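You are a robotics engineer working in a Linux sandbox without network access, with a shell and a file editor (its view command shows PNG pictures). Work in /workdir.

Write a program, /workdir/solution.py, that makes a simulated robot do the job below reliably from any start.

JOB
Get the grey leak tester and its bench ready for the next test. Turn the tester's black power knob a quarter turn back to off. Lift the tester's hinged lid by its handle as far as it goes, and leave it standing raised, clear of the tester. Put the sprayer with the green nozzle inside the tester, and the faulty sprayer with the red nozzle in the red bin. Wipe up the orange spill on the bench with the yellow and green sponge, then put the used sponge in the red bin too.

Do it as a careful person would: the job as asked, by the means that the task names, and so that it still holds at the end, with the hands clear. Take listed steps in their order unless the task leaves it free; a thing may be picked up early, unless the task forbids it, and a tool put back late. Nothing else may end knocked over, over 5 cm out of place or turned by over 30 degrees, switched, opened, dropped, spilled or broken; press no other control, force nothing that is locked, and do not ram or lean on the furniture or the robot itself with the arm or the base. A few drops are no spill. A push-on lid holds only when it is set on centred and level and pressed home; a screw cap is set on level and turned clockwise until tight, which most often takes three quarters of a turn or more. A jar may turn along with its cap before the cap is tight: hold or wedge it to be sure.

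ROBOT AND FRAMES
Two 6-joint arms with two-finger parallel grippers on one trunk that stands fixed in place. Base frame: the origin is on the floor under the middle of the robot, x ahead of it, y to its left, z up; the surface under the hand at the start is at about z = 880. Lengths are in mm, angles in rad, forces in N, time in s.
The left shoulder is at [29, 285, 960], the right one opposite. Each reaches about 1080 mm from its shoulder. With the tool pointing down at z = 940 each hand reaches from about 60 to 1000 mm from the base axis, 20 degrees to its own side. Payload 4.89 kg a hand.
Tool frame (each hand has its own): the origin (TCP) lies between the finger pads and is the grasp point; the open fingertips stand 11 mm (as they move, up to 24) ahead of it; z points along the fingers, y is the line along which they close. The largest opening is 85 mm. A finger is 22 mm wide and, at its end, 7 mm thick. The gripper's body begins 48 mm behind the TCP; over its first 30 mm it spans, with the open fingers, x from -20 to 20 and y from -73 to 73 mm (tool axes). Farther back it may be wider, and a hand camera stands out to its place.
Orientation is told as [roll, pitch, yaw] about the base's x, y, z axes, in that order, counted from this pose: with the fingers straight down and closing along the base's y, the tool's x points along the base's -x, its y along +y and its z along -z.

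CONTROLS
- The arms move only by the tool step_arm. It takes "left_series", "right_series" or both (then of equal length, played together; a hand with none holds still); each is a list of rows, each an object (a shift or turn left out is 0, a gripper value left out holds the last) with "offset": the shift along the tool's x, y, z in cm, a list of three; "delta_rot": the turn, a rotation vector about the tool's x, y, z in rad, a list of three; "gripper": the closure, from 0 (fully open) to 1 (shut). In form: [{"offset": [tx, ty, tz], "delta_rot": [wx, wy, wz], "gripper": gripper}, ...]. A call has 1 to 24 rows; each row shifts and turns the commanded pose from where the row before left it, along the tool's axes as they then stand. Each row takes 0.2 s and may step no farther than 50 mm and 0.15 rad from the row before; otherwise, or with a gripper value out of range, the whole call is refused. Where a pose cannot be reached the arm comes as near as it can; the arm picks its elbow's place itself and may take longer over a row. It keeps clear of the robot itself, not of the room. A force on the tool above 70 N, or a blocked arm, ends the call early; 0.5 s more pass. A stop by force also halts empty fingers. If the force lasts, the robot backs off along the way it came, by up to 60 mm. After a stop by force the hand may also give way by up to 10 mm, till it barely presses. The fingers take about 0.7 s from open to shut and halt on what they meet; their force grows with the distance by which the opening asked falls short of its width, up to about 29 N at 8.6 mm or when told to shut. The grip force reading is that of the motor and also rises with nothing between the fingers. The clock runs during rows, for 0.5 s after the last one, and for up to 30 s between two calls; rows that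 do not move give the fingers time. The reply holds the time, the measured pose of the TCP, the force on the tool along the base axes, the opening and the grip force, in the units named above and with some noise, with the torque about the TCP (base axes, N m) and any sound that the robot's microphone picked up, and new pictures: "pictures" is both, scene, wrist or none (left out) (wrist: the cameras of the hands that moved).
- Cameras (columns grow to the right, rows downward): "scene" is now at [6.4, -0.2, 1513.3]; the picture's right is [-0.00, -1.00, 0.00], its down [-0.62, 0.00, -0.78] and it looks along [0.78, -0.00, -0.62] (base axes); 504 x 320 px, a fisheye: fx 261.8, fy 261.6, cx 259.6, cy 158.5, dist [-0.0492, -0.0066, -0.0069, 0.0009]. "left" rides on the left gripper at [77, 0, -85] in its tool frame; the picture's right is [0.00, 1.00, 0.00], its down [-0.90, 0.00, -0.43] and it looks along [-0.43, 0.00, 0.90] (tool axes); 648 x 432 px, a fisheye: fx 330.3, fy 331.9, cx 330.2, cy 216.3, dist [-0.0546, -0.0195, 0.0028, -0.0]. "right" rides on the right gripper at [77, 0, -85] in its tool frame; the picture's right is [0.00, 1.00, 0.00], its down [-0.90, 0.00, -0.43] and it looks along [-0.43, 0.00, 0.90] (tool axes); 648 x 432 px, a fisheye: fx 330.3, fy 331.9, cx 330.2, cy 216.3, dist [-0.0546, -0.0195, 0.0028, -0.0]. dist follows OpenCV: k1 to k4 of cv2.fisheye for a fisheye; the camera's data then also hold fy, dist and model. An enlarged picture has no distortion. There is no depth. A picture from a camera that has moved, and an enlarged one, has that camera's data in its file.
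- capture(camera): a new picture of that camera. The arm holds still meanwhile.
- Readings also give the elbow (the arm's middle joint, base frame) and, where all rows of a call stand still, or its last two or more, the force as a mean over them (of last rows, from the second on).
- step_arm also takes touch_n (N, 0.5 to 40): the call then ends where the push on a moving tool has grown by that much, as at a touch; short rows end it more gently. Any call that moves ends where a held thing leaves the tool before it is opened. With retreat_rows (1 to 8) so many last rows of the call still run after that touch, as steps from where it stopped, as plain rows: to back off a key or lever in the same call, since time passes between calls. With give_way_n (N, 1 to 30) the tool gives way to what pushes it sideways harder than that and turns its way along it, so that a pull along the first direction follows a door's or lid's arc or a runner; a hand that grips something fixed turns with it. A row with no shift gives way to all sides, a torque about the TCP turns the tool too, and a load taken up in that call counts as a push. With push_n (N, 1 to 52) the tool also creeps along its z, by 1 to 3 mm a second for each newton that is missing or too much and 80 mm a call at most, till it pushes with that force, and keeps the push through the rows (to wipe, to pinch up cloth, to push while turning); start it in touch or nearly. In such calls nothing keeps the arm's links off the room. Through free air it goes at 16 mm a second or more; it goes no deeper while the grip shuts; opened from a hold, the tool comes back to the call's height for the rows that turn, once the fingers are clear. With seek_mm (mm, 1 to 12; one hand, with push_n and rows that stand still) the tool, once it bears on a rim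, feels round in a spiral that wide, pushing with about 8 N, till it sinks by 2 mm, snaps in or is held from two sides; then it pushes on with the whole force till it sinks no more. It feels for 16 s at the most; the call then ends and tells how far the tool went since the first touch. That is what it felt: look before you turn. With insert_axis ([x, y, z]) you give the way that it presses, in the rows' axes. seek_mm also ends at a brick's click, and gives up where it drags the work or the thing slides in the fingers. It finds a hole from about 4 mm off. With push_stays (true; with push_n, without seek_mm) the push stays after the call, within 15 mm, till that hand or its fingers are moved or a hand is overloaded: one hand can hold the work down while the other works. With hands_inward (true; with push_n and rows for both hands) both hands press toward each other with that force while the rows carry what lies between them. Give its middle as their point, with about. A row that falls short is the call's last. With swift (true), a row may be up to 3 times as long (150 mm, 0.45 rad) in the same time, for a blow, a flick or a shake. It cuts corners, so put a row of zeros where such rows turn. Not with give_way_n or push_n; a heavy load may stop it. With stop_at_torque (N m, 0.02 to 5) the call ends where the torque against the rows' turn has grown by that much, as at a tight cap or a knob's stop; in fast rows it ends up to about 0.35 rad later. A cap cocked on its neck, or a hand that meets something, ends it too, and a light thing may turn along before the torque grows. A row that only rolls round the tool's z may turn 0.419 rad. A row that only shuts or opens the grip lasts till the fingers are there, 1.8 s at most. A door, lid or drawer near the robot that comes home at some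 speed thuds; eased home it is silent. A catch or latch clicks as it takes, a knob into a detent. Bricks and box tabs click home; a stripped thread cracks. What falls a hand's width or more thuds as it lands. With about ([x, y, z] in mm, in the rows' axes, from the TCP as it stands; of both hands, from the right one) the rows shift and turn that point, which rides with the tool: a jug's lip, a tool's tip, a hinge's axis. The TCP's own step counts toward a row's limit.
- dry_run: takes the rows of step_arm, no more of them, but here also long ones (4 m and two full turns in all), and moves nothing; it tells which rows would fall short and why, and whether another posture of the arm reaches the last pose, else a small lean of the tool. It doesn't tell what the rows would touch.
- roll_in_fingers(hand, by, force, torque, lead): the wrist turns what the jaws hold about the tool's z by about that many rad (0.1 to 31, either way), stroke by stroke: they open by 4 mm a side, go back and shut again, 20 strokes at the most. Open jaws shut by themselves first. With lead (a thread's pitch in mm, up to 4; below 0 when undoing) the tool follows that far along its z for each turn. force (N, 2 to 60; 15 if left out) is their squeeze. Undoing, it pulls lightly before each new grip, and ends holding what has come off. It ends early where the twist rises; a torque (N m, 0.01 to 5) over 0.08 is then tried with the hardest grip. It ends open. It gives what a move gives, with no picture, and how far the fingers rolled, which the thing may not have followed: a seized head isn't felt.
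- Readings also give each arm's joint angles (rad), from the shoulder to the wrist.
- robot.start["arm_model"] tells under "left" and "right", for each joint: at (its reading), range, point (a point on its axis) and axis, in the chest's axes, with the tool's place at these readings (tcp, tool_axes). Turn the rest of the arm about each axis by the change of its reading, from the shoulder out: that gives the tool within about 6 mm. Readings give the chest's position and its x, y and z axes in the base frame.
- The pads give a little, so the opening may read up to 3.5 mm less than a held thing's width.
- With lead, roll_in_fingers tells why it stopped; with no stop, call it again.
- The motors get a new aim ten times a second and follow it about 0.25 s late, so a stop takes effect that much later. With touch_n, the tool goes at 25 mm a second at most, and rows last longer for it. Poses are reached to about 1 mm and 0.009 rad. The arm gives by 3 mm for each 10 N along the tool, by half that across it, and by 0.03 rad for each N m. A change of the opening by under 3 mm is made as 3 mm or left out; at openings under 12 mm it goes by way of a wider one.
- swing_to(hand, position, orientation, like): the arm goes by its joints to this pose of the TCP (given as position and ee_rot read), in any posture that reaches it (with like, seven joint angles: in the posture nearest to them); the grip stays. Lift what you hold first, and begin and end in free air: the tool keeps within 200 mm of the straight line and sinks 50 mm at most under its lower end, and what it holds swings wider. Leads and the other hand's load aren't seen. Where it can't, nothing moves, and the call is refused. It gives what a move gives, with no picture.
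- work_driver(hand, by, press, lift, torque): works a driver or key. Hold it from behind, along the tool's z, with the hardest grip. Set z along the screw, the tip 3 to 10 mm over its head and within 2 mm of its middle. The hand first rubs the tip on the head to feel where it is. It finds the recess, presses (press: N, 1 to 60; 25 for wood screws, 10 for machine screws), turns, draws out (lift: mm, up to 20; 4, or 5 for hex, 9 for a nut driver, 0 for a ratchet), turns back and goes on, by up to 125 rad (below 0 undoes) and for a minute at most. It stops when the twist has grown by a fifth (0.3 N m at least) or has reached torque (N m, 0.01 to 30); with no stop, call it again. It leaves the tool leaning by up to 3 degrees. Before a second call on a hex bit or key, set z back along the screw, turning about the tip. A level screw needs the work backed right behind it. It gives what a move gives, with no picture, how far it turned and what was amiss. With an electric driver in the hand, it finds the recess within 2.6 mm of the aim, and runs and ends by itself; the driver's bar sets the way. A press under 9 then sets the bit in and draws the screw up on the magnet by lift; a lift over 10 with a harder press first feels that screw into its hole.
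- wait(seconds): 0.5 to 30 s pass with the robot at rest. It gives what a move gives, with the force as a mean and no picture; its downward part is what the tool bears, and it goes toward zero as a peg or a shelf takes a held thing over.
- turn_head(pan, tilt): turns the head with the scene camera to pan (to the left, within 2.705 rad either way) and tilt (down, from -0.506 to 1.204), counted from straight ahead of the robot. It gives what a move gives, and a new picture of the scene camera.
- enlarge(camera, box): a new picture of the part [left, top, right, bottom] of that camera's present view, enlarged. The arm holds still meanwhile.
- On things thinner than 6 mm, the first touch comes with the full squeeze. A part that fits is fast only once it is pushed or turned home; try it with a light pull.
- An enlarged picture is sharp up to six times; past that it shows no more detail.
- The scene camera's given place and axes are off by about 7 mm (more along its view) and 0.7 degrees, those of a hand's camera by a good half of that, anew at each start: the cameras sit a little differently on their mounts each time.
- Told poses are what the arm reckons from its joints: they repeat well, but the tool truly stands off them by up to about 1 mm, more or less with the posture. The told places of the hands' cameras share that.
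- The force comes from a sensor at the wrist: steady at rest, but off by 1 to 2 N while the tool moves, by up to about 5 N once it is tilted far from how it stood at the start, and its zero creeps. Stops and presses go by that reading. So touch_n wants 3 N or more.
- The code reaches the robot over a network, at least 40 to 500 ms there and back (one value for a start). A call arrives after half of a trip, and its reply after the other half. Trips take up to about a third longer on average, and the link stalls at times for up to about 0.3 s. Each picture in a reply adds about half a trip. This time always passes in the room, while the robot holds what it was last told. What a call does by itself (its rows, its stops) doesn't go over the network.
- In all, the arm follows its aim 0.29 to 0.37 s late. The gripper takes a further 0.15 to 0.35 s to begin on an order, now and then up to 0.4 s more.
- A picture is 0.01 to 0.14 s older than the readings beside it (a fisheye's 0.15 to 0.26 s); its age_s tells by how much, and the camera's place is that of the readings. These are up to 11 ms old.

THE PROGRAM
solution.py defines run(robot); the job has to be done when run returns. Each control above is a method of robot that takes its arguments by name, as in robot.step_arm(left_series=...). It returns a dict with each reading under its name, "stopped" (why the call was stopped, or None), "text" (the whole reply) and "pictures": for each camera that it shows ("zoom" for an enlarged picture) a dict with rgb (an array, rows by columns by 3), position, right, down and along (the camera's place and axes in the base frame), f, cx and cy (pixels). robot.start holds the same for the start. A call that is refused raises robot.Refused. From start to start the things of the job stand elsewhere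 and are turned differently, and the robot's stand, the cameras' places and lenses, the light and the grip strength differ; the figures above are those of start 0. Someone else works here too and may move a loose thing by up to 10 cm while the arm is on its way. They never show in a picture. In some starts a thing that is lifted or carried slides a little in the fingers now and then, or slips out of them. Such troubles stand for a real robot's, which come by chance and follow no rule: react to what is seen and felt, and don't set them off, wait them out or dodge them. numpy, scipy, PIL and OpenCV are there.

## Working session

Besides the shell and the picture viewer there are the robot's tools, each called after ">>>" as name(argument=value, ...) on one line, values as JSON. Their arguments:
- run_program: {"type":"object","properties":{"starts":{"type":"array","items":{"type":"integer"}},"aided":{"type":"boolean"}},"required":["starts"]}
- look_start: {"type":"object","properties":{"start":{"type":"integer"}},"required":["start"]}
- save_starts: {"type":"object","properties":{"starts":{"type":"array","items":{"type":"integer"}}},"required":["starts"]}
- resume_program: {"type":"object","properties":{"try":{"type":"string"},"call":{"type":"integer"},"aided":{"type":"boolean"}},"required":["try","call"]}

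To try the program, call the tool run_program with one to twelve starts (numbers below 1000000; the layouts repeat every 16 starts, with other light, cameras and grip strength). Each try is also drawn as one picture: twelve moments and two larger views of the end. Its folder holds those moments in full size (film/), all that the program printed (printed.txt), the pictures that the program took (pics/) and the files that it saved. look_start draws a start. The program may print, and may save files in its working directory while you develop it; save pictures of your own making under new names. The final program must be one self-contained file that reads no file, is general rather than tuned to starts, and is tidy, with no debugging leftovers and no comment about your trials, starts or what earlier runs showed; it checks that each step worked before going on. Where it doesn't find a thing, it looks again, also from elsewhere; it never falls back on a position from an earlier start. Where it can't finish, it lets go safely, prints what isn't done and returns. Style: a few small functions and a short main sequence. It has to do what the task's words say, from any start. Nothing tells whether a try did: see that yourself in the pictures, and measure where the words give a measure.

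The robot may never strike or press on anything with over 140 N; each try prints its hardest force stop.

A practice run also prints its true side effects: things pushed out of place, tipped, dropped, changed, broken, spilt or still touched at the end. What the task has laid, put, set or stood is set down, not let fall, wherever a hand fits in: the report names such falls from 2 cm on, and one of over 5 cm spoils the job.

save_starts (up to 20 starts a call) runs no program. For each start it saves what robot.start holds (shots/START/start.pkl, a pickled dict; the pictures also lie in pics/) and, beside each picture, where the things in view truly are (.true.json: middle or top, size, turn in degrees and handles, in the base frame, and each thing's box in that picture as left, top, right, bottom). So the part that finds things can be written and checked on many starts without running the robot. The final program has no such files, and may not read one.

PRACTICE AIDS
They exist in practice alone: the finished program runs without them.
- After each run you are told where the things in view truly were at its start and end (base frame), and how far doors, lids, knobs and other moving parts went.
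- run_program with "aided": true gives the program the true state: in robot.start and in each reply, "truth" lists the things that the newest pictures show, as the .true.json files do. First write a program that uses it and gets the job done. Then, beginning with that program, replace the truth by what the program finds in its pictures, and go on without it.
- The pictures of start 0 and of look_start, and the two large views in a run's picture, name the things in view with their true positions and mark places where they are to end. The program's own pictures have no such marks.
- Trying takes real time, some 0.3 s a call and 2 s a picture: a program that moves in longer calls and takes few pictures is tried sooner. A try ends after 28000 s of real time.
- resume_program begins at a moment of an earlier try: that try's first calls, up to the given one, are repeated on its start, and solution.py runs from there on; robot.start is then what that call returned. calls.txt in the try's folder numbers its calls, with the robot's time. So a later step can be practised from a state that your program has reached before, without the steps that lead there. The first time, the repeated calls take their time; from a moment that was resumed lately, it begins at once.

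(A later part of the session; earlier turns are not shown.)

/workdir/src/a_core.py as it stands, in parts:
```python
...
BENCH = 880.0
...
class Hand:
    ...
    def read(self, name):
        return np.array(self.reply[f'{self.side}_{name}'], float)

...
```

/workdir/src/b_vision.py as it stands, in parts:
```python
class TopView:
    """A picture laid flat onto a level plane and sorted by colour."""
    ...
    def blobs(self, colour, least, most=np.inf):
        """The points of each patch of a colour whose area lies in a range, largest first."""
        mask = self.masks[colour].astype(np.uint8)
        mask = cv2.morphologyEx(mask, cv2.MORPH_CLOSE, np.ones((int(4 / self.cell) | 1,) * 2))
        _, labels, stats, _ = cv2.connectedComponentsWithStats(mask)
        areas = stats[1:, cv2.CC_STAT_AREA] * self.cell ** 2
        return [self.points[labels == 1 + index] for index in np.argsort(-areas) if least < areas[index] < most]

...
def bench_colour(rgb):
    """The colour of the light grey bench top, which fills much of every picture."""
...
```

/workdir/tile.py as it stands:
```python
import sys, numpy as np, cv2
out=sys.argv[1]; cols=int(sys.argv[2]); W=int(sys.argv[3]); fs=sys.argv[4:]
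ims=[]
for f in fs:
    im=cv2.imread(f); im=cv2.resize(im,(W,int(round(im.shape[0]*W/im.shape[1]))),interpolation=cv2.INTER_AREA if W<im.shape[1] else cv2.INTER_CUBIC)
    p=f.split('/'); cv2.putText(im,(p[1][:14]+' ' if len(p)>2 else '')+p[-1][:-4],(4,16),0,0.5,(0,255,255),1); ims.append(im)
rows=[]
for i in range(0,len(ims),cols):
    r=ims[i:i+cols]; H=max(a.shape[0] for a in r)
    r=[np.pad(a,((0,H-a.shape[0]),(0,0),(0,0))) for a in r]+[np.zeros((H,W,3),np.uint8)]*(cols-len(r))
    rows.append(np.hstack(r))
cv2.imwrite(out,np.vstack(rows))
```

>>> run_program(starts=[210000,220001,230002,240003,250004,260005,270006,280007,290008,310009,320010,330011])

```text
start 210000: the program ran to its end; ended at 336 s after 171 calls; force stops 0; side effects: none; picture: runs/040_start210000/film.png
truly, at the start (base frame, mm): tester power switch middle [598.0, 335.0, 944.0], turned to 90.0 degrees (shut 0.0, open 90.0); tester lid middle [755.0, 220.0, 1109.0], turned to -0.0 degrees (shut 0.0, open 100.0); green tipped sprayer middle [446.0, 61.0, 891.0], turned -95.0 degrees; red tipped sprayer middle [389.0, 325.0, 891.0], turned -90.0 degrees; red reject bin top [835.0, -150.0, 883.0], turned -90.0 degrees; sponge middle [706.0, -399.0, 896.0]
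truly, at the end (base frame, mm): tester power switch middle [598.0, 335.0, 944.0], turned to 0.0 degrees (shut 0.0, open 90.0); tester lid middle [891.0, 220.0, 1233.0], turned to 100.0 degrees (shut 0.0, open 100.0); green tipped sprayer middle [782.0, 226.0, 943.0], turned -123.0 degrees; tester chamber top [758.0, 220.0, 932.0], turned -90.0 degrees; red tipped sprayer middle [835.0, -147.0, 895.0], turned 175.0 degrees; red reject bin top [833.0, -150.0, 883.0], turned -90.0 degrees; sponge middle [866.0, -159.0, 900.0]
truly, parts that move: tester power switch turns from 0 (shut) to 90 (open) degrees: 90 at the start, -0 to 90 on the way, 0 at the end; tester lid turns from 0 (shut) to 100 (open) degrees: -0 at the start, -0 to 100 on the way, 100 at the end; sprayer trigger turns from 0 (shut) to 20 (open) degrees: -0 at the start, -0 to -0 on the way, -0 at the end; sprayer trigger turns from 0 (shut) to 20 (open) degrees: -0 at the start, -0 to -0 on the way, -0 at the end; sprayer trigger turns from 0 (shut) to 20 (open) degrees: -0 at the start, -0 to -0 on the way, -0 at the end; test button slides from 0 (shut) to 4 (open) mm: -0 at the start, -0 to -0 on the way, -0 at the end; top drawer slides from 0 (shut) to 420 (open) mm: 0 at the start, 0 to 0 on the way, 0 at the end; middle drawer slides from 0 (shut) to 420 (open) mm: 0 at the start, 0 to 0 on the way, 0 at the end

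start 220001: the program ran to its end; ended at 348 s after 174 calls; force stops 0; side effects: none; picture: runs/040_start220001/film.png
truly, at the start (base frame, mm): tester power switch middle [648.0, 385.0, 944.0], turned to 90.0 degrees (shut 0.0, open 90.0); tester lid middle [805.0, 270.0, 1109.0], turned to -0.0 degrees (shut 0.0, open 100.0); green tipped sprayer middle [496.0, 111.0, 891.0], turned -95.0 degrees; red tipped sprayer middle [439.0, 375.0, 891.0], turned -90.0 degrees; red reject bin top [885.0, -100.0, 883.0], turned -90.0 degrees; sponge middle [465.0, -360.0, 896.0]
truly, at the end (base frame, mm): tester power switch middle [648.0, 385.0, 944.0], turned to 0.0 degrees (shut 0.0, open 90.0); tester lid middle [941.0, 270.0, 1233.0], turned to 100.0 degrees (shut 0.0, open 100.0); green tipped sprayer middle [836.0, 276.0, 943.0], turned -125.0 degrees; tester chamber top [808.0, 270.0, 932.0], turned -90.0 degrees; red tipped sprayer middle [884.0, -102.0, 894.0], turned 172.0 degrees; red reject bin top [884.0, -100.0, 883.0], turned -90.0 degrees; sponge middle [919.0, -109.0, 905.0]
truly, parts that move: tester power switch turns from 0 (shut) to 90 (open) degrees: 90 at the start, -0 to 90 on the way, 0 at the end; tester lid turns from 0 (shut) to 100 (open) degrees: -0 at the start, -0 to 100 on the way, 100 at the end; sprayer trigger turns from 0 (shut) to 20 (open) degrees: -0 at the start, -0 to -0 on the way, -0 at the end; sprayer trigger turns from 0 (shut) to 20 (open) degrees: -0 at the start, -0 to -0 on the way, -0 at the end; test button slides from 0 (shut) to 4 (open) mm: -0 at the start, -0 to -0 on the way, -0 at the end; top drawer slides from 0 (shut) to 420 (open) mm: 0 at the start, 0 to 0 on the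 way, 0 at the end; sprayer trigger turns from 0 (shut) to 20 (open) degrees: -0 at the start, -0 to -0 on the way, -0 at the end; middle drawer slides from 0 (shut) to 420 (open) mm: 0 at the start, 0 to 0 on the way, 0 at the end

start 230002: the program ran to its end; ended at 376 s after 178 calls; force stops 0; side effects: none; picture: runs/040_start230002/film.png
truly, at the start (base frame, mm): tester power switch middle [498.0, 385.0, 944.0], turned to 90.0 degrees (shut 0.0, open 90.0); tester lid middle [655.0, 270.0, 1109.0], turned to -0.0 degrees (shut 0.0, open 100.0); green tipped sprayer middle [346.0, 111.0, 891.0], turned -95.0 degrees; tester chamber top [658.0, 270.0, 932.0], turned -90.0 degrees; red tipped sprayer middle [289.0, 375.0, 891.0], turned -90.0 degrees; red reject bin top [735.0, -100.0, 883.0], turned -90.0 degrees; sponge middle [504.0, -344.0, 896.0]
truly, at the end (base frame, mm): tester power switch middle [498.0, 385.0, 944.0], turned to -0.0 degrees (shut 0.0, open 90.0); tester lid middle [791.0, 270.0, 1233.0], turned to 100.0 degrees (shut 0.0, open 100.0); green tipped sprayer middle [684.0, 275.0, 943.0], turned -125.0 degrees; tester chamber top [658.0, 270.0, 932.0], turned -90.0 degrees; red tipped sprayer middle [735.0, -98.0, 894.0], turned 172.0 degrees; red reject bin top [733.0, -100.0, 883.0], turned -90.0 degrees; sponge middle [763.0, -109.0, 905.0]
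truly, parts that move: tester power switch turns from 0 (shut) to 90 (open) degrees: 90 at the start, -0 to 90 on the way, -0 at the end; tester lid turns from 0 (shut) to 100 (open) degrees: -0 at the start, -0 to 100 on the way, 100 at the end; test button slides from 0 (shut) to 4 (open) mm: -0 at the start, -0 to -0 on the way, -0 at the end; sprayer trigger turns from 0 (shut) to 20 (open) degrees: -0 at the start, -0 to -0 on the way, -0 at the end; sprayer trigger turns from 0 (shut) to 20 (open) degrees: -0 at the start, -0 to -0 on the way, -0 at the end; sprayer trigger turns from 0 (shut) to 20 (open) degrees: -0 at the start, -0 to -0 on the way, -0 at the end; top drawer slides from 0 (shut) to 420 (open) mm: 0 at the start, 0 to 0 on the way, 0 at the end; middle drawer slides from 0 (shut) to 420 (open) mm: 0 at the start, 0 to 0 on the way, 0 at the end

start 240003: the program ran to its end; ended at 283 s after 116 calls; force stops 0; side effects: sponge was laid on the spill, not wiped over it; picture: runs/040_start240003/film.png
truly, at the start (base frame, mm): tester power switch middle [698.0, 335.0, 944.0], turned to 90.0 degrees (shut 0.0, open 90.0); tester lid middle [855.0, 220.0, 1109.0], turned to -0.0 degrees (shut 0.0, open 100.0); green tipped sprayer middle [546.0, 61.0, 891.0], turned -95.0 degrees; red tipped sprayer middle [489.0, 325.0, 891.0], turned -90.0 degrees; red reject bin top [935.0, -150.0, 883.0], turned -90.0 degrees; sponge middle [720.0, -178.0, 896.0]
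truly, at the end (base frame, mm): tester power switch middle [698.0, 335.0, 944.0], turned to 0.0 degrees (shut 0.0, open 90.0); tester lid middle [991.0, 220.0, 1233.0], turned to 100.0 degrees (shut 0.0, open 100.0); green tipped sprayer middle [882.0, 227.0, 943.0], turned -122.0 degrees; tester chamber top [858.0, 220.0, 932.0], turned -90.0 degrees; red tipped sprayer middle [489.0, 325.0, 891.0], turned -90.0 degrees; red reject bin top [935.0, -150.0, 883.0], turned -90.0 degrees; sponge middle [720.0, -178.0, 896.0]
truly, parts that move: tester power switch turns from 0 (shut) to 90 (open) degrees: 90 at the start, -0 to 90 on the way, 0 at the end; tester lid turns from 0 (shut) to 100 (open) degrees: -0 at the start, -0 to 100 on the way, 100 at the end; sprayer trigger turns from 0 (shut) to 20 (open) degrees: -0 at the start, -0 to -0 on the way, -0 at the end; sprayer trigger turns from 0 (shut) to 20 (open) degrees: -0 at the start, -0 to -0 on the way, -0 at the end; test button slides from 0 (shut) to 4 (open) mm: -0 at the start, -0 to -0 on the way, -0 at the end; top drawer slides from 0 (shut) to 420 (open) mm: 0 at the start, 0 to 0 on the way, 0 at the end; sprayer trigger turns from 0 (shut) to 20 (open) degrees: -0 at the start, -0 to -0 on the way, -0 at the end; middle drawer slides from 0 (shut) to 420 (open) mm: 0 at the start, 0 to 0 on the way, 0 at the end
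Stopped: the sprayer with the red nozzle was not found. Not done: putting the red sprayer in the bin, wiping up the spill, putting the sponge in the bin.

start 250004: the program ran to its end; ended at 382 s after 177 calls; force stops 0; side effects: none; picture: runs/040_start250004/film.png
truly, at the start (base frame, mm): tester power switch middle [648.0, 335.0, 944.0], turned to 90.0 degrees (shut 0.0, open 90.0); tester lid middle [805.0, 220.0, 1109.0], turned to -0.0 degrees (shut 0.0, open 100.0); green tipped sprayer middle [496.0, 61.0, 891.0], turned -95.0 degrees; red tipped sprayer middle [439.0, 325.0, 891.0], turned -90.0 degrees; red reject bin top [885.0, -150.0, 883.0], turned -90.0 degrees; sponge middle [611.0, -496.0, 896.0]
truly, at the end (base frame, mm): tester power switch middle [648.0, 335.0, 944.0], turned to 0.0 degrees (shut 0.0, open 90.0); tester lid middle [941.0, 220.0, 1233.0], turned to 100.0 degrees (shut 0.0, open 100.0); green tipped sprayer middle [833.0, 226.0, 943.0], turned -124.0 degrees; tester chamber top [808.0, 220.0, 932.0], turned -90.0 degrees; red tipped sprayer middle [888.0, -148.0, 895.0], turned 175.0 degrees; red reject bin top [889.0, -149.0, 883.0], turned -91.0 degrees; sponge middle [923.0, -158.0, 900.0]
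truly, parts that move: tester power switch turns from 0 (shut) to 90 (open) degrees: 90 at the start, -0 to 90 on the way, 0 at the end; tester lid turns from 0 (shut) to 100 (open) degrees: -0 at the start, -0 to 100 on the way, 100 at the end; sprayer trigger turns from 0 (shut) to 20 (open) degrees: -0 at the start, -0 to -0 on the way, -0 at the end; sprayer trigger turns from 0 (shut) to 20 (open) degrees: -0 at the start, -0 to -0 on the way, -0 at the end; test button slides from 0 (shut) to 4 (open) mm: -0 at the start, -0 to -0 on the way, -0 at the end; top drawer slides from 0 (shut) to 420 (open) mm: 0 at the start, 0 to 0 on the way, 0 at the end; sprayer trigger turns from 0 (shut) to 20 (open) degrees: -0 at the start, -0 to -0 on the way, -0 at the end; middle drawer slides from 0 (shut) to 420 (open) mm: 0 at the start, 0 to 0 on the way, 0 at the end

start 260005: the program ran to its end; ended at 367 s after 171 calls; force stops 0; side effects: none; picture: runs/040_start260005/film.png
truly, at the start (base frame, mm): tester power switch middle [598.0, 385.0, 944.0], turned to 90.0 degrees (shut 0.0, open 90.0); tester lid middle [755.0, 270.0, 1109.0], turned to -0.0 degrees (shut 0.0, open 100.0); green tipped sprayer middle [446.0, 111.0, 891.0], turned -95.0 degrees; red tipped sprayer middle [389.0, 375.0, 891.0], turned -90.0 degrees; red reject bin top [835.0, -100.0, 883.0], turned -90.0 degrees; sponge middle [654.0, -51.0, 896.0]
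truly, at the end (base frame, mm): tester power switch middle [598.0, 385.0, 944.0], turned to -0.0 degrees (shut 0.0, open 90.0); tester lid middle [891.0, 270.0, 1233.0], turned to 100.0 degrees (shut 0.0, open 100.0); green tipped sprayer middle [781.0, 275.0, 943.0], turned -122.0 degrees; tester chamber top [758.0, 270.0, 932.0], turned -90.0 degrees; red tipped sprayer middle [836.0, -98.0, 894.0], turned 174.0 degrees; red reject bin top [834.0, -100.0, 883.0], turned -90.0 degrees; sponge middle [866.0, -107.0, 905.0]
truly, parts that move: tester power switch turns from 0 (shut) to 90 (open) degrees: 90 at the start, -0 to 90 on the way, -0 at the end; tester lid turns from 0 (shut) to 100 (open) degrees: -0 at the start, -0 to 100 on the way, 100 at the end; sprayer trigger turns from 0 (shut) to 20 (open) degrees: -0 at the start, -0 to -0 on the way, -0 at the end; sprayer trigger turns from 0 (shut) to 20 (open) degrees: -0 at the start, -0 to -0 on the way, -0 at the end; test button slides from 0 (shut) to 4 (open) mm: -0 at the start, -0 to -0 on the way, -0 at the end; top drawer slides from 0 (shut) to 420 (open) mm: 0 at the start, 0 to 0 on the way, 0 at the end; sprayer trigger turns from 0 (shut) to 20 (open) degrees: -0 at the start, -0 to -0 on the way, -0 at the end; middle drawer slides from 0 (shut) to 420 (open) mm: 0 at the start, 0 to 0 on the way, 0 at the end

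start 270006: the program ran to its end; ended at 378 s after 172 calls; force stops 0; side effects: none; picture: runs/040_start270006/film.png
truly, at the start (base frame, mm): tester power switch middle [598.0, 335.0, 944.0], turned to 90.0 degrees (shut 0.0, open 90.0); tester lid middle [755.0, 220.0, 1109.0], turned to -0.0 degrees (shut 0.0, open 100.0); green tipped sprayer middle [446.0, 61.0, 891.0], turned -95.0 degrees; red tipped sprayer middle [389.0, 325.0, 891.0], turned -90.0 degrees; red reject bin top [835.0, -150.0, 883.0], turned -90.0 degrees; sponge middle [505.0, -357.0, 896.0]
truly, at the end (base frame, mm): tester power switch middle [598.0, 335.0, 944.0], turned to 0.0 degrees (shut 0.0, open 90.0); tester lid middle [891.0, 220.0, 1233.0], turned to 100.0 degrees (shut 0.0, open 100.0); green tipped sprayer middle [782.0, 224.0, 943.0], turned -122.0 degrees; tester chamber top [758.0, 220.0, 932.0], turned -90.0 degrees; red tipped sprayer middle [835.0, -151.0, 894.0], turned 171.0 degrees; red reject bin top [833.0, -149.0, 883.0], turned -90.0 degrees; sponge middle [865.0, -159.0, 905.0]
truly, parts that move: tester power switch turns from 0 (shut) to 90 (open) degrees: 90 at the start, 0 to 90 on the way, 0 at the end; tester lid turns from 0 (shut) to 100 (open) degrees: -0 at the start, -0 to 100 on the way, 100 at the end; sprayer trigger turns from 0 (shut) to 20 (open) degrees: -0 at the start, -0 to -0 on the way, -0 at the end; sprayer trigger turns from 0 (shut) to 20 (open) degrees: -0 at the start, -0 to -0 on the way, -0 at the end; sprayer trigger turns from 0 (shut) to 20 (open) degrees: -0 at the start, -0 to -0 on the way, -0 at the end; test button slides from 0 (shut) to 4 (open) mm: -0 at the start, -0 to -0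 on the way, -0 at the end; top drawer slides from 0 (shut) to 420 (open) mm: 0 at the start, 0 to 0 on the way, 0 at the end; middle drawer slides from 0 (shut) to 420 (open) mm: 0 at the start, 0 to 0 on the way, 0 at the end

start 280007: the program ran to its end; ended at 304 s after 147 calls; force stops 0; side effects: sponge was laid on the spill, not wiped over it; picture: runs/040_start280007/film.png
truly, at the start (base frame, mm): tester power switch middle [648.0, 335.0, 944.0], turned to 90.0 degrees (shut 0.0, open 90.0); tester lid middle [805.0, 220.0, 1109.0], turned to -0.0 degrees (shut 0.0, open 100.0); green tipped sprayer middle [496.0, 61.0, 891.0], turned -95.0 degrees; red tipped sprayer middle [439.0, 325.0, 891.0], turned -90.0 degrees; red reject bin top [885.0, -150.0, 883.0], turned -90.0 degrees; sponge middle [592.0, -443.0, 896.0]
truly, at the end (base frame, mm): tester power switch middle [648.0, 335.0, 944.0], turned to 0.0 degrees (shut 0.0, open 90.0); tester lid middle [941.0, 220.0, 1233.0], turned to 100.0 degrees (shut 0.0, open 100.0); green tipped sprayer middle [833.0, 228.0, 943.0], turned -124.0 degrees; tester chamber top [808.0, 220.0, 932.0], turned -90.0 degrees; red tipped sprayer middle [887.0, -152.0, 899.0], turned 170.0 degrees; red reject bin top [884.0, -150.0, 883.0], turned -90.0 degrees; sponge middle [592.0, -443.0, 896.0]
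truly, parts that move: tester power switch turns from 0 (shut) to 90 (open) degrees: 90 at the start, 0 to 90 on the way, 0 at the end; tester lid turns from 0 (shut) to 100 (open) degrees: -0 at the start, -0 to 100 on the way, 100 at the end; sprayer trigger turns from 0 (shut) to 20 (open) degrees: -0 at the start, -0 to -0 on the way, -0 at the end; sprayer trigger turns from 0 (shut) to 20 (open) degrees: -0 at the start, -0 to -0 on the way, -0 at the end; test button slides from 0 (shut) to 4 (open) mm: -0 at the start, -0 to -0 on the way, -0 at the end; top drawer slides from 0 (shut) to 420 (open) mm: 0 at the start, 0 to 0 on the way, 0 at the end; sprayer trigger turns from 0 (shut) to 20 (open) degrees: -0 at the start, -0 to -0 on the way, -0 at the end; middle drawer slides from 0 (shut) to 420 (open) mm: 0 at the start, 0 to 0 on the way, 0 at the end
Stopped: the right arm did not get through (it fell short). Not done: wiping up the spill, putting the sponge in the bin.

start 290008: the program ran to its end; ended at 354 s after 174 calls; force stops 0; side effects: none; picture: runs/040_start290008/film.png
truly, at the start (base frame, mm): tester power switch middle [698.0, 335.0, 944.0], turned to 90.0 degrees (shut 0.0, open 90.0); tester lid middle [855.0, 220.0, 1109.0], turned to -0.0 degrees (shut 0.0, open 100.0); green tipped sprayer middle [546.0, 61.0, 891.0], turned -95.0 degrees; red tipped sprayer middle [489.0, 325.0, 891.0], turned -90.0 degrees; red reject bin top [935.0, -150.0, 883.0], turned -90.0 degrees; sponge middle [532.0, -420.0, 896.0]
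truly, at the end (base frame, mm): tester power switch middle [698.0, 335.0, 944.0], turned to 0.0 degrees (shut 0.0, open 90.0); tester lid middle [991.0, 220.0, 1233.0], turned to 100.0 degrees (shut 0.0, open 100.0); green tipped sprayer middle [884.0, 224.0, 943.0], turned -124.0 degrees; tester chamber top [858.0, 220.0, 932.0], turned -90.0 degrees; red tipped sprayer middle [931.0, -147.0, 895.0], turned 176.0 degrees; red reject bin top [934.0, -149.0, 883.0], turned -89.0 degrees; sponge middle [969.0, -157.0, 900.0]
truly, parts that move: tester power switch turns from 0 (shut) to 90 (open) degrees: 90 at the start, -0 to 90 on the way, 0 at the end; tester lid turns from 0 (shut) to 100 (open) degrees: -0 at the start, -0 to 100 on the way, 100 at the end; sprayer trigger turns from 0 (shut) to 20 (open) degrees: -0 at the start, -0 to -0 on the way, -0 at the end; sprayer trigger turns from 0 (shut) to 20 (open) degrees: -0 at the start, -0 to -0 on the way, -0 at the end; test button slides from 0 (shut) to 4 (open) mm: -0 at the start, -0 to -0 on the way, -0 at the end; top drawer slides from 0 (shut) to 420 (open) mm: 0 at the start, 0 to 0 on the way, 0 at the end; sprayer trigger turns from 0 (shut) to 20 (open) degrees: -0 at the start, -0 to -0 on the way, -0 at the end; middle drawer slides from 0 (shut) to 420 (open) mm: 0 at the start, 0 to 0 on the way, 0 at the end

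start 310009: the program ran to its end; ended at 376 s after 175 calls; force stops 0; side effects: none; picture: runs/040_start310009/film.png
truly, at the start (base frame, mm): tester power switch middle [698.0, 335.0, 944.0], turned to 90.0 degrees (shut 0.0, open 90.0); tester lid middle [855.0, 220.0, 1109.0], turned to -0.0 degrees (shut 0.0, open 100.0); green tipped sprayer middle [546.0, 61.0, 891.0], turned -95.0 degrees; red tipped sprayer middle [489.0, 325.0, 891.0], turned -90.0 degrees; red reject bin top [935.0, -150.0, 883.0], turned -90.0 degrees; sponge middle [675.0, -314.0, 896.0]
truly, at the end (base frame, mm): tester power switch middle [698.0, 335.0, 944.0], turned to 0.0 degrees (shut 0.0, open 90.0); tester lid middle [991.0, 220.0, 1233.0], turned to 100.0 degrees (shut 0.0, open 100.0); green tipped sprayer middle [886.0, 228.0, 943.0], turned -125.0 degrees; tester chamber top [858.0, 220.0, 932.0], turned -90.0 degrees; red tipped sprayer middle [930.0, -149.0, 895.0], turned 176.0 degrees; red reject bin top [933.0, -150.0, 883.0], turned -90.0 degrees; sponge middle [971.0, -157.0, 900.0]
truly, parts that move: tester power switch turns from 0 (shut) to 90 (open) degrees: 90 at the start, -0 to 90 on the way, 0 at the end; tester lid turns from 0 (shut) to 100 (open) degrees: -0 at the start, -0 to 100 on the way, 100 at the end; sprayer trigger turns from 0 (shut) to 20 (open) degrees: -0 at the start, -0 to -0 on the way, -0 at the end; sprayer trigger turns from 0 (shut) to 20 (open) degrees: -0 at the start, -0 to -0 on the way, -0 at the end; test button slides from 0 (shut) to 4 (open) mm: -0 at the start, -0 to -0 on the way, -0 at the end; top drawer slides from 0 (shut) to 420 (open) mm: 0 at the start, 0 to 0 on the way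, 0 at the end; sprayer trigger turns from 0 (shut) to 20 (open) degrees: -0 at the start, -0 to -0 on the way, -0 at the end; middle drawer slides from 0 (shut) to 420 (open) mm: 0 at the start, 0 to 0 on the way, 0 at the end

start 320010: the program ran to its end; ended at 368 s after 171 calls; force stops 0; side effects: none; picture: runs/040_start320010/film.png
truly, at the start (base frame, mm): tester power switch middle [598.0, 335.0, 944.0], turned to 90.0 degrees (shut 0.0, open 90.0); tester lid middle [755.0, 220.0, 1109.0], turned to -0.0 degrees (shut 0.0, open 100.0); green tipped sprayer middle [446.0, 61.0, 891.0], turned -95.0 degrees; red tipped sprayer middle [389.0, 325.0, 891.0], turned -90.0 degrees; red reject bin top [835.0, -150.0, 883.0], turned -90.0 degrees; sponge middle [555.0, -348.0, 896.0]
truly, at the end (base frame, mm): tester power switch middle [598.0, 335.0, 944.0], turned to 0.0 degrees (shut 0.0, open 90.0); tester lid middle [891.0, 220.0, 1233.0], turned to 100.0 degrees (shut 0.0, open 100.0); green tipped sprayer middle [783.0, 225.0, 943.0], turned -123.0 degrees; tester chamber top [758.0, 220.0, 932.0], turned -90.0 degrees; red tipped sprayer middle [836.0, -146.0, 894.0], turned 174.0 degrees; red reject bin top [835.0, -150.0, 883.0], turned -90.0 degrees; sponge middle [868.0, -157.0, 904.0]
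truly, parts that move: tester power switch turns from 0 (shut) to 90 (open) degrees: 90 at the start, -0 to 90 on the way, 0 at the end; tester lid turns from 0 (shut) to 100 (open) degrees: -0 at the start, -0 to 100 on the way, 100 at the end; sprayer trigger turns from 0 (shut) to 20 (open) degrees: -0 at the start, -0 to -0 on the way, -0 at the end; sprayer trigger turns from 0 (shut) to 20 (open) degrees: -0 at the start, -0 to -0 on the way, -0 at the end; sprayer trigger turns from 0 (shut) to 20 (open) degrees: -0 at the start, -0 to -0 on the way, -0 at the end; test button slides from 0 (shut) to 4 (open) mm: -0 at the start, -0 to -0 on the way, -0 at the end; top drawer slides from 0 (shut) to 420 (open) mm: 0 at the start, 0 to 0 on the way, 0 at the end; middle drawer slides from 0 (shut) to 420 (open) mm: 0 at the start, 0 to 0 on the way, 0 at the end

start 330011: the program ran to its end; ended at 366 s after 178 calls; force stops 0; side effects: none; picture: runs/040_start330011/film.png
truly, at the start (base frame, mm): tester power switch middle [698.0, 385.0, 944.0], turned to 90.0 degrees (shut 0.0, open 90.0); tester lid middle [855.0, 270.0, 1109.0], turned to -0.0 degrees (shut 0.0, open 100.0); green tipped sprayer middle [546.0, 111.0, 891.0], turned -95.0 degrees; red tipped sprayer middle [489.0, 375.0, 891.0], turned -90.0 degrees; red reject bin top [935.0, -100.0, 883.0], turned -90.0 degrees; sponge middle [676.0, -265.0, 896.0]
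truly, at the end (base frame, mm): tester power switch middle [698.0, 385.0, 944.0], turned to 0.0 degrees (shut 0.0, open 90.0); tester lid middle [991.0, 270.0, 1233.0], turned to 100.0 degrees (shut 0.0, open 100.0); green tipped sprayer middle [883.0, 277.0, 943.0], turned -124.0 degrees; tester chamber top [857.0, 270.0, 932.0], turned -90.0 degrees; red tipped sprayer middle [929.0, -97.0, 895.0], turned 173.0 degrees; red reject bin top [933.0, -99.0, 883.0], turned -90.0 degrees; sponge middle [968.0, -105.0, 900.0]
truly, parts that move: tester power switch turns from 0 (shut) to 90 (open) degrees: 90 at the start, -0 to 90 on the way, 0 at the end; tester lid turns from 0 (shut) to 100 (open) degrees: -0 at the start, -0 to 100 on the way, 100 at the end; sprayer trigger turns from 0 (shut) to 20 (open) degrees: -0 at the start, -0 to -0 on the way, -0 at the end; sprayer trigger turns from 0 (shut) to 20 (open) degrees: -0 at the start, -0 to -0 on the way, -0 at the end; test button slides from 0 (shut) to 4 (open) mm: -0 at the start, -0 to -0 on the way, -0 at the end; top drawer slides from 0 (shut) to 420 (open) mm: 0 at the start, 0 to 0 on the way, 0 at the end; sprayer trigger turns from 0 (shut) to 20 (open) degrees: -0 at the start, -0 to -0 on the way, -0 at the end; middle drawer slides from 0 (shut) to 420 (open) mm: 0 at the start, 0 to 0 on the way, 0 at the end
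```

```bash
cd /workdir && ls runs/040_start240003/pics | grep png | tr '\n' ' '; echo; ls runs/040_start280007/pics | grep png | tr '\n' ' '; tail -22 runs/040_start280007/calls.txt | tr '\n' ';'; python tile.py /tmp/t.png 3 430 $(ls runs/040_start240003/pics/*.png | tail -12)
```

```text
000_left.png 000_right.png 000_scene.png 002_left.png 004_right.png 009_left.png 012_zoom.png 016_left.png 019_left.png 023_left.png 029_zoom.png 050_zoom.png 078_left.png 080_zoom.png 085_zoom.png 103_left.png 108_right.png 111_right.png 114_right.png 118_right.png 120_zoom.png 124_right.png 127_zoom.png 130_right.png 132_zoom.png 134_zoom.png 138_right.png 140_zoom.png 143_right.png 145_zoom.png 
000_left.png 000_right.png 000_scene.png 002_left.png 004_right.png 009_left.png 011_zoom.png 015_left.png 018_left.png 022_left.png 028_zoom.png 047_zoom.png 074_left.png 076_zoom.png 081_zoom.png 099_left.png 104_right.png 107_right.png 110_right.png 114_right.png 116_zoom.png 120_right.png 122_zoom.png 127_zoom.png 130_zoom.png 141_right.png 144_right.png 147_right.png 149_zoom.png 153_right.png 163_right.png 165_right.png 168_right.png 172_zoom.png 175_right.png 126 265.1 s step_arm;127 266.1 s step_arm;128 268.0 s step_arm;129 270.4 s step_arm;130 272.4 s step_arm;131 274.7 s step_arm;132 275.8 s wait;133 276.0 s capture;134 277.3 s wait;135 277.5 s capture;136 281.6 s step_arm;137 282.8 s wait;138 283.0 s capture;139 287.1 s step_arm;140 288.3 s wait;141 288.5 s enlarge;142 291.8 s step_arm;143 293.0 s wait;144 293.2 s capture;145 297.1 s step_arm;146 298.4 s step_arm;147 303.4 s step_arm;
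```

View /tmp/t.png

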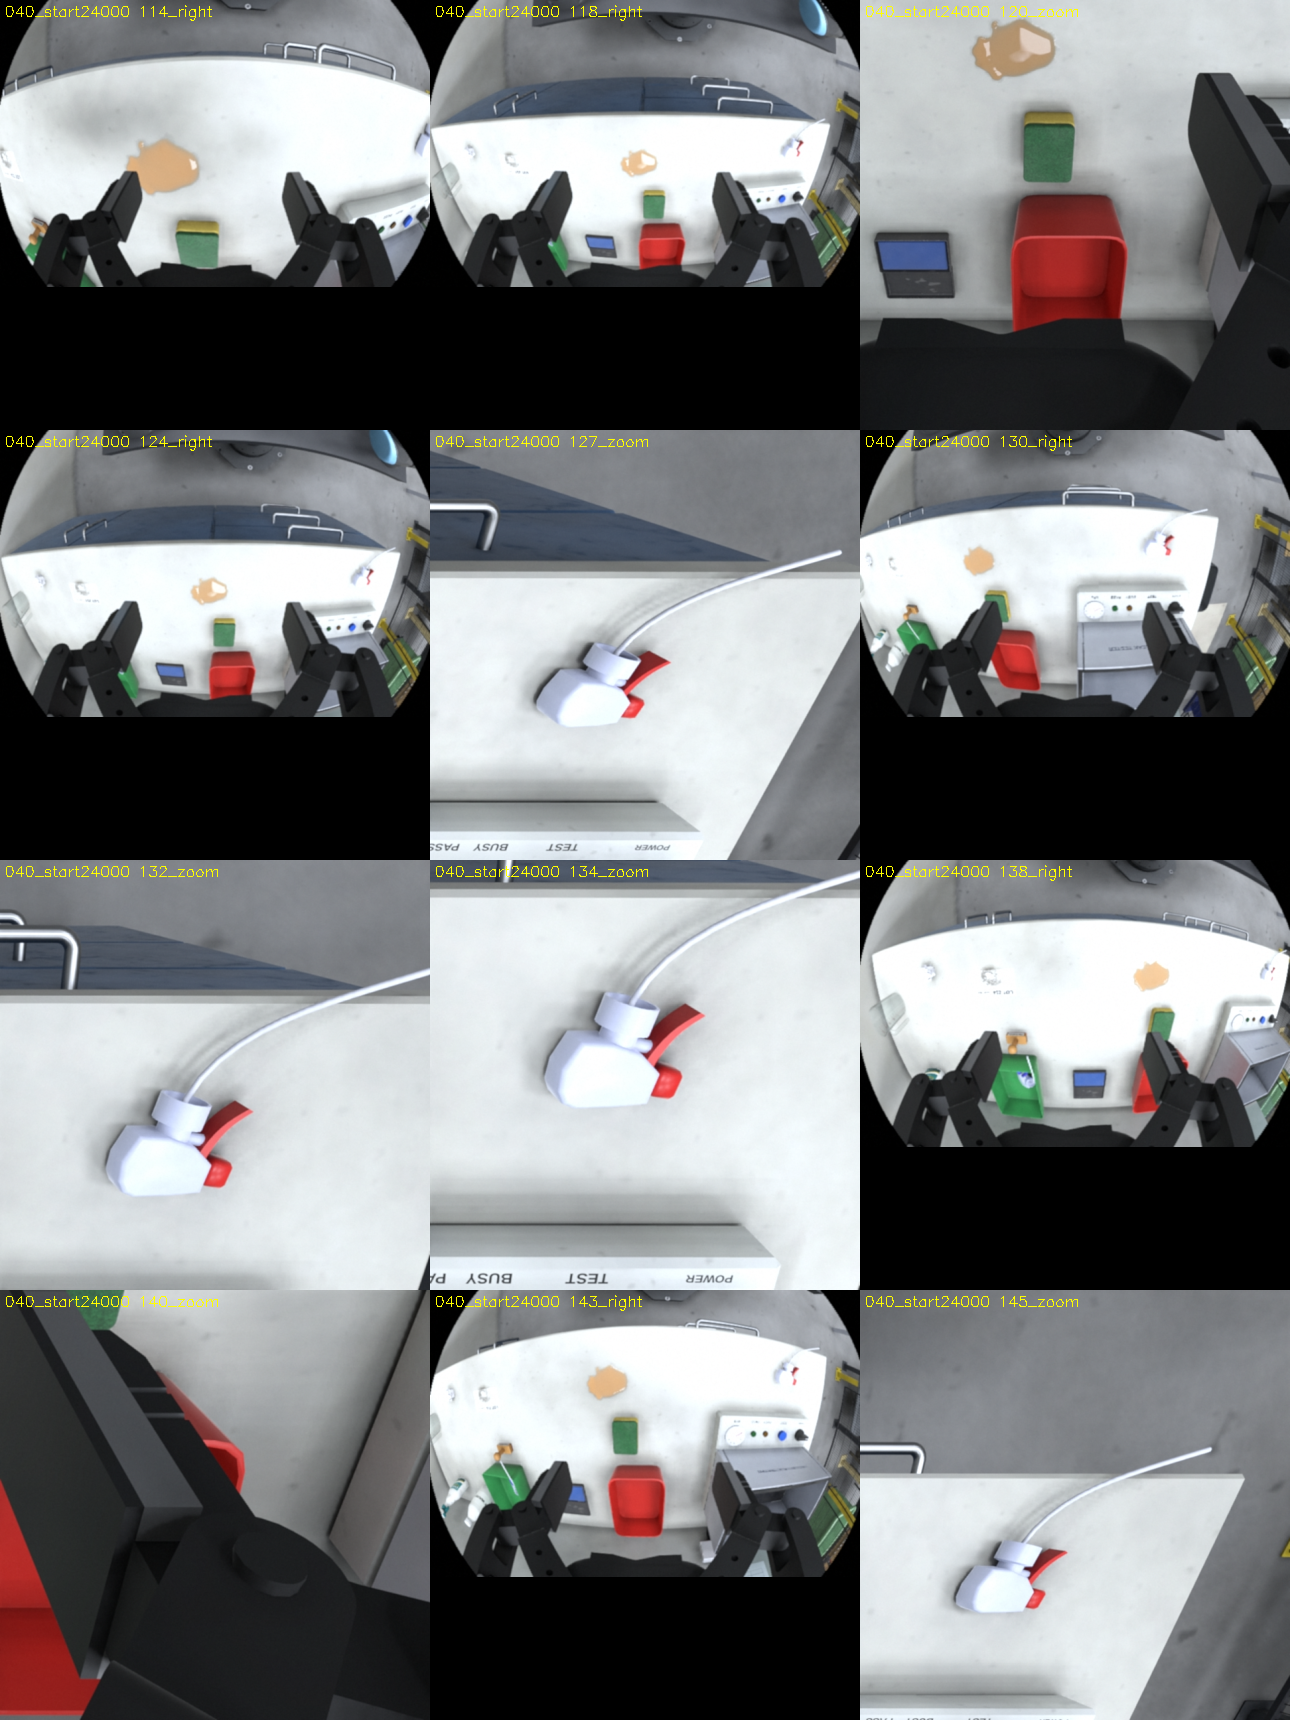

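View /workdir/runs/040_start280007/film.png

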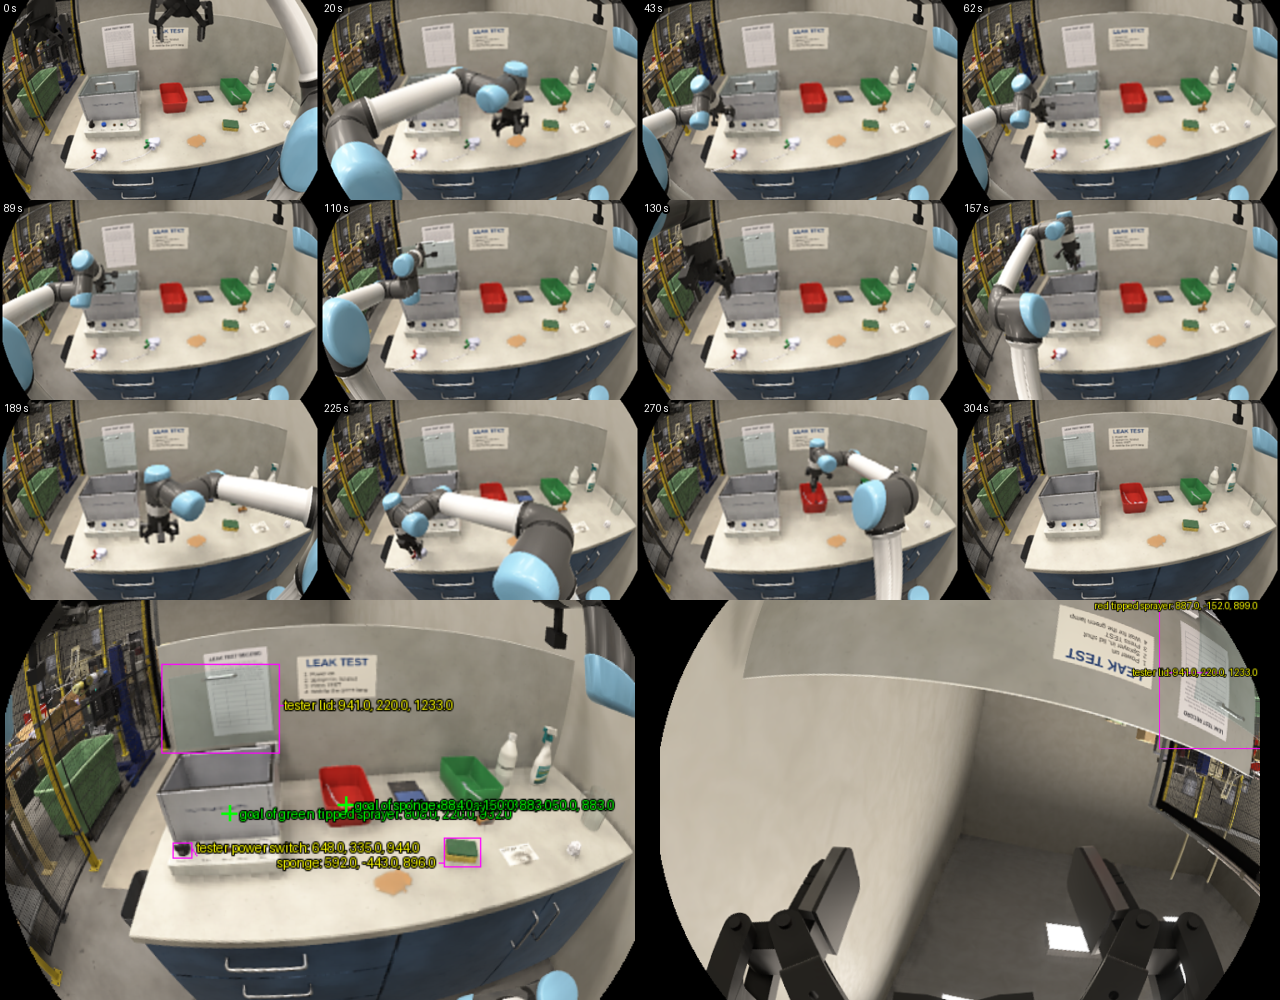

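```bash
cd /workdir && P=runs/040_start280007/pics; python tile.py /tmp/t.png 3 430 $P/168_right.png $P/172_zoom.png $P/175_right.png; cat > off.py <<'EOF'
import json, cv2, numpy as np
G = {}
exec(''.join(open(f'/workdir/src/{n}.py').read() for n in ('a_core', 'nodbg', 'b_vision', 'c_steps')), G)
globals().update({k: v for k, v in G.items() if not k.startswith('__')})
def load(f):
    d = json.load(open(f[:-4] + '.json'))
    for k in ('position', 'right', 'down', 'along', 'dist'):
        if k in d: d[k] = np.array(d[k], float)
    d['rgb'] = cv2.imread(f)[..., ::-1].copy()
    return d
EOF
python - <<'EOF'
from off import *
P='runs/040_start280007/pics/'
for n in ('168_right','175_right'):
    p=load(P+n+'.png'); print(n, bench_colour(p['rgb']))
    o=sorted(map(hull,TopView(p,[650,-50,BENCH],650,2).blobs('orange',300)),key=cv2.contourArea,reverse=True)
    print([(round(cv2.contourArea(h)),h.mean((0,1)).round()) for h in o])
p=load(P+'172_zoom.png'); print(p['position'], bench_colour(p['rgb']))
EOF
```

```text
168_right [255. 255. 254.]
[(72262, array([ 981., -146.], dtype=float32)), (14044, array([781.,  77.], dtype=float32)), (6980, array([335., 506.], dtype=float32)), (6020, array([ 753., -645.], dtype=float32)), (4534, array([886., 172.], dtype=float32)), (4084, array([1039.,  242.], dtype=float32)), (2456, array([796., 130.], dtype=float32)), (1664, array([734., 541.], dtype=float32)), (1500, array([1130.,  128.], dtype=float32)), (1392, array([1268.,  280.], dtype=float32)), (1212, array([775., 518.], dtype=float32)), (492, array([822., 108.], dtype=float32)), (448, array([425., 590.], dtype=float32)), (358, array([698., 154.], dtype=float32)), (296, array([1003., -603.], dtype=float32))]
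175_right [255. 255. 250.]
[(43512, array([1056., -172.], dtype=float32)), (23926, array([938., 389.], dtype=float32)), (6372, array([ 526., -222.], dtype=float32)), (5678, array([ 730., -631.], dtype=float32)), (422, array([1265., -439.], dtype=float32))]
[ 700.1   57.5 1250.7] [163. 151. 139.]
```

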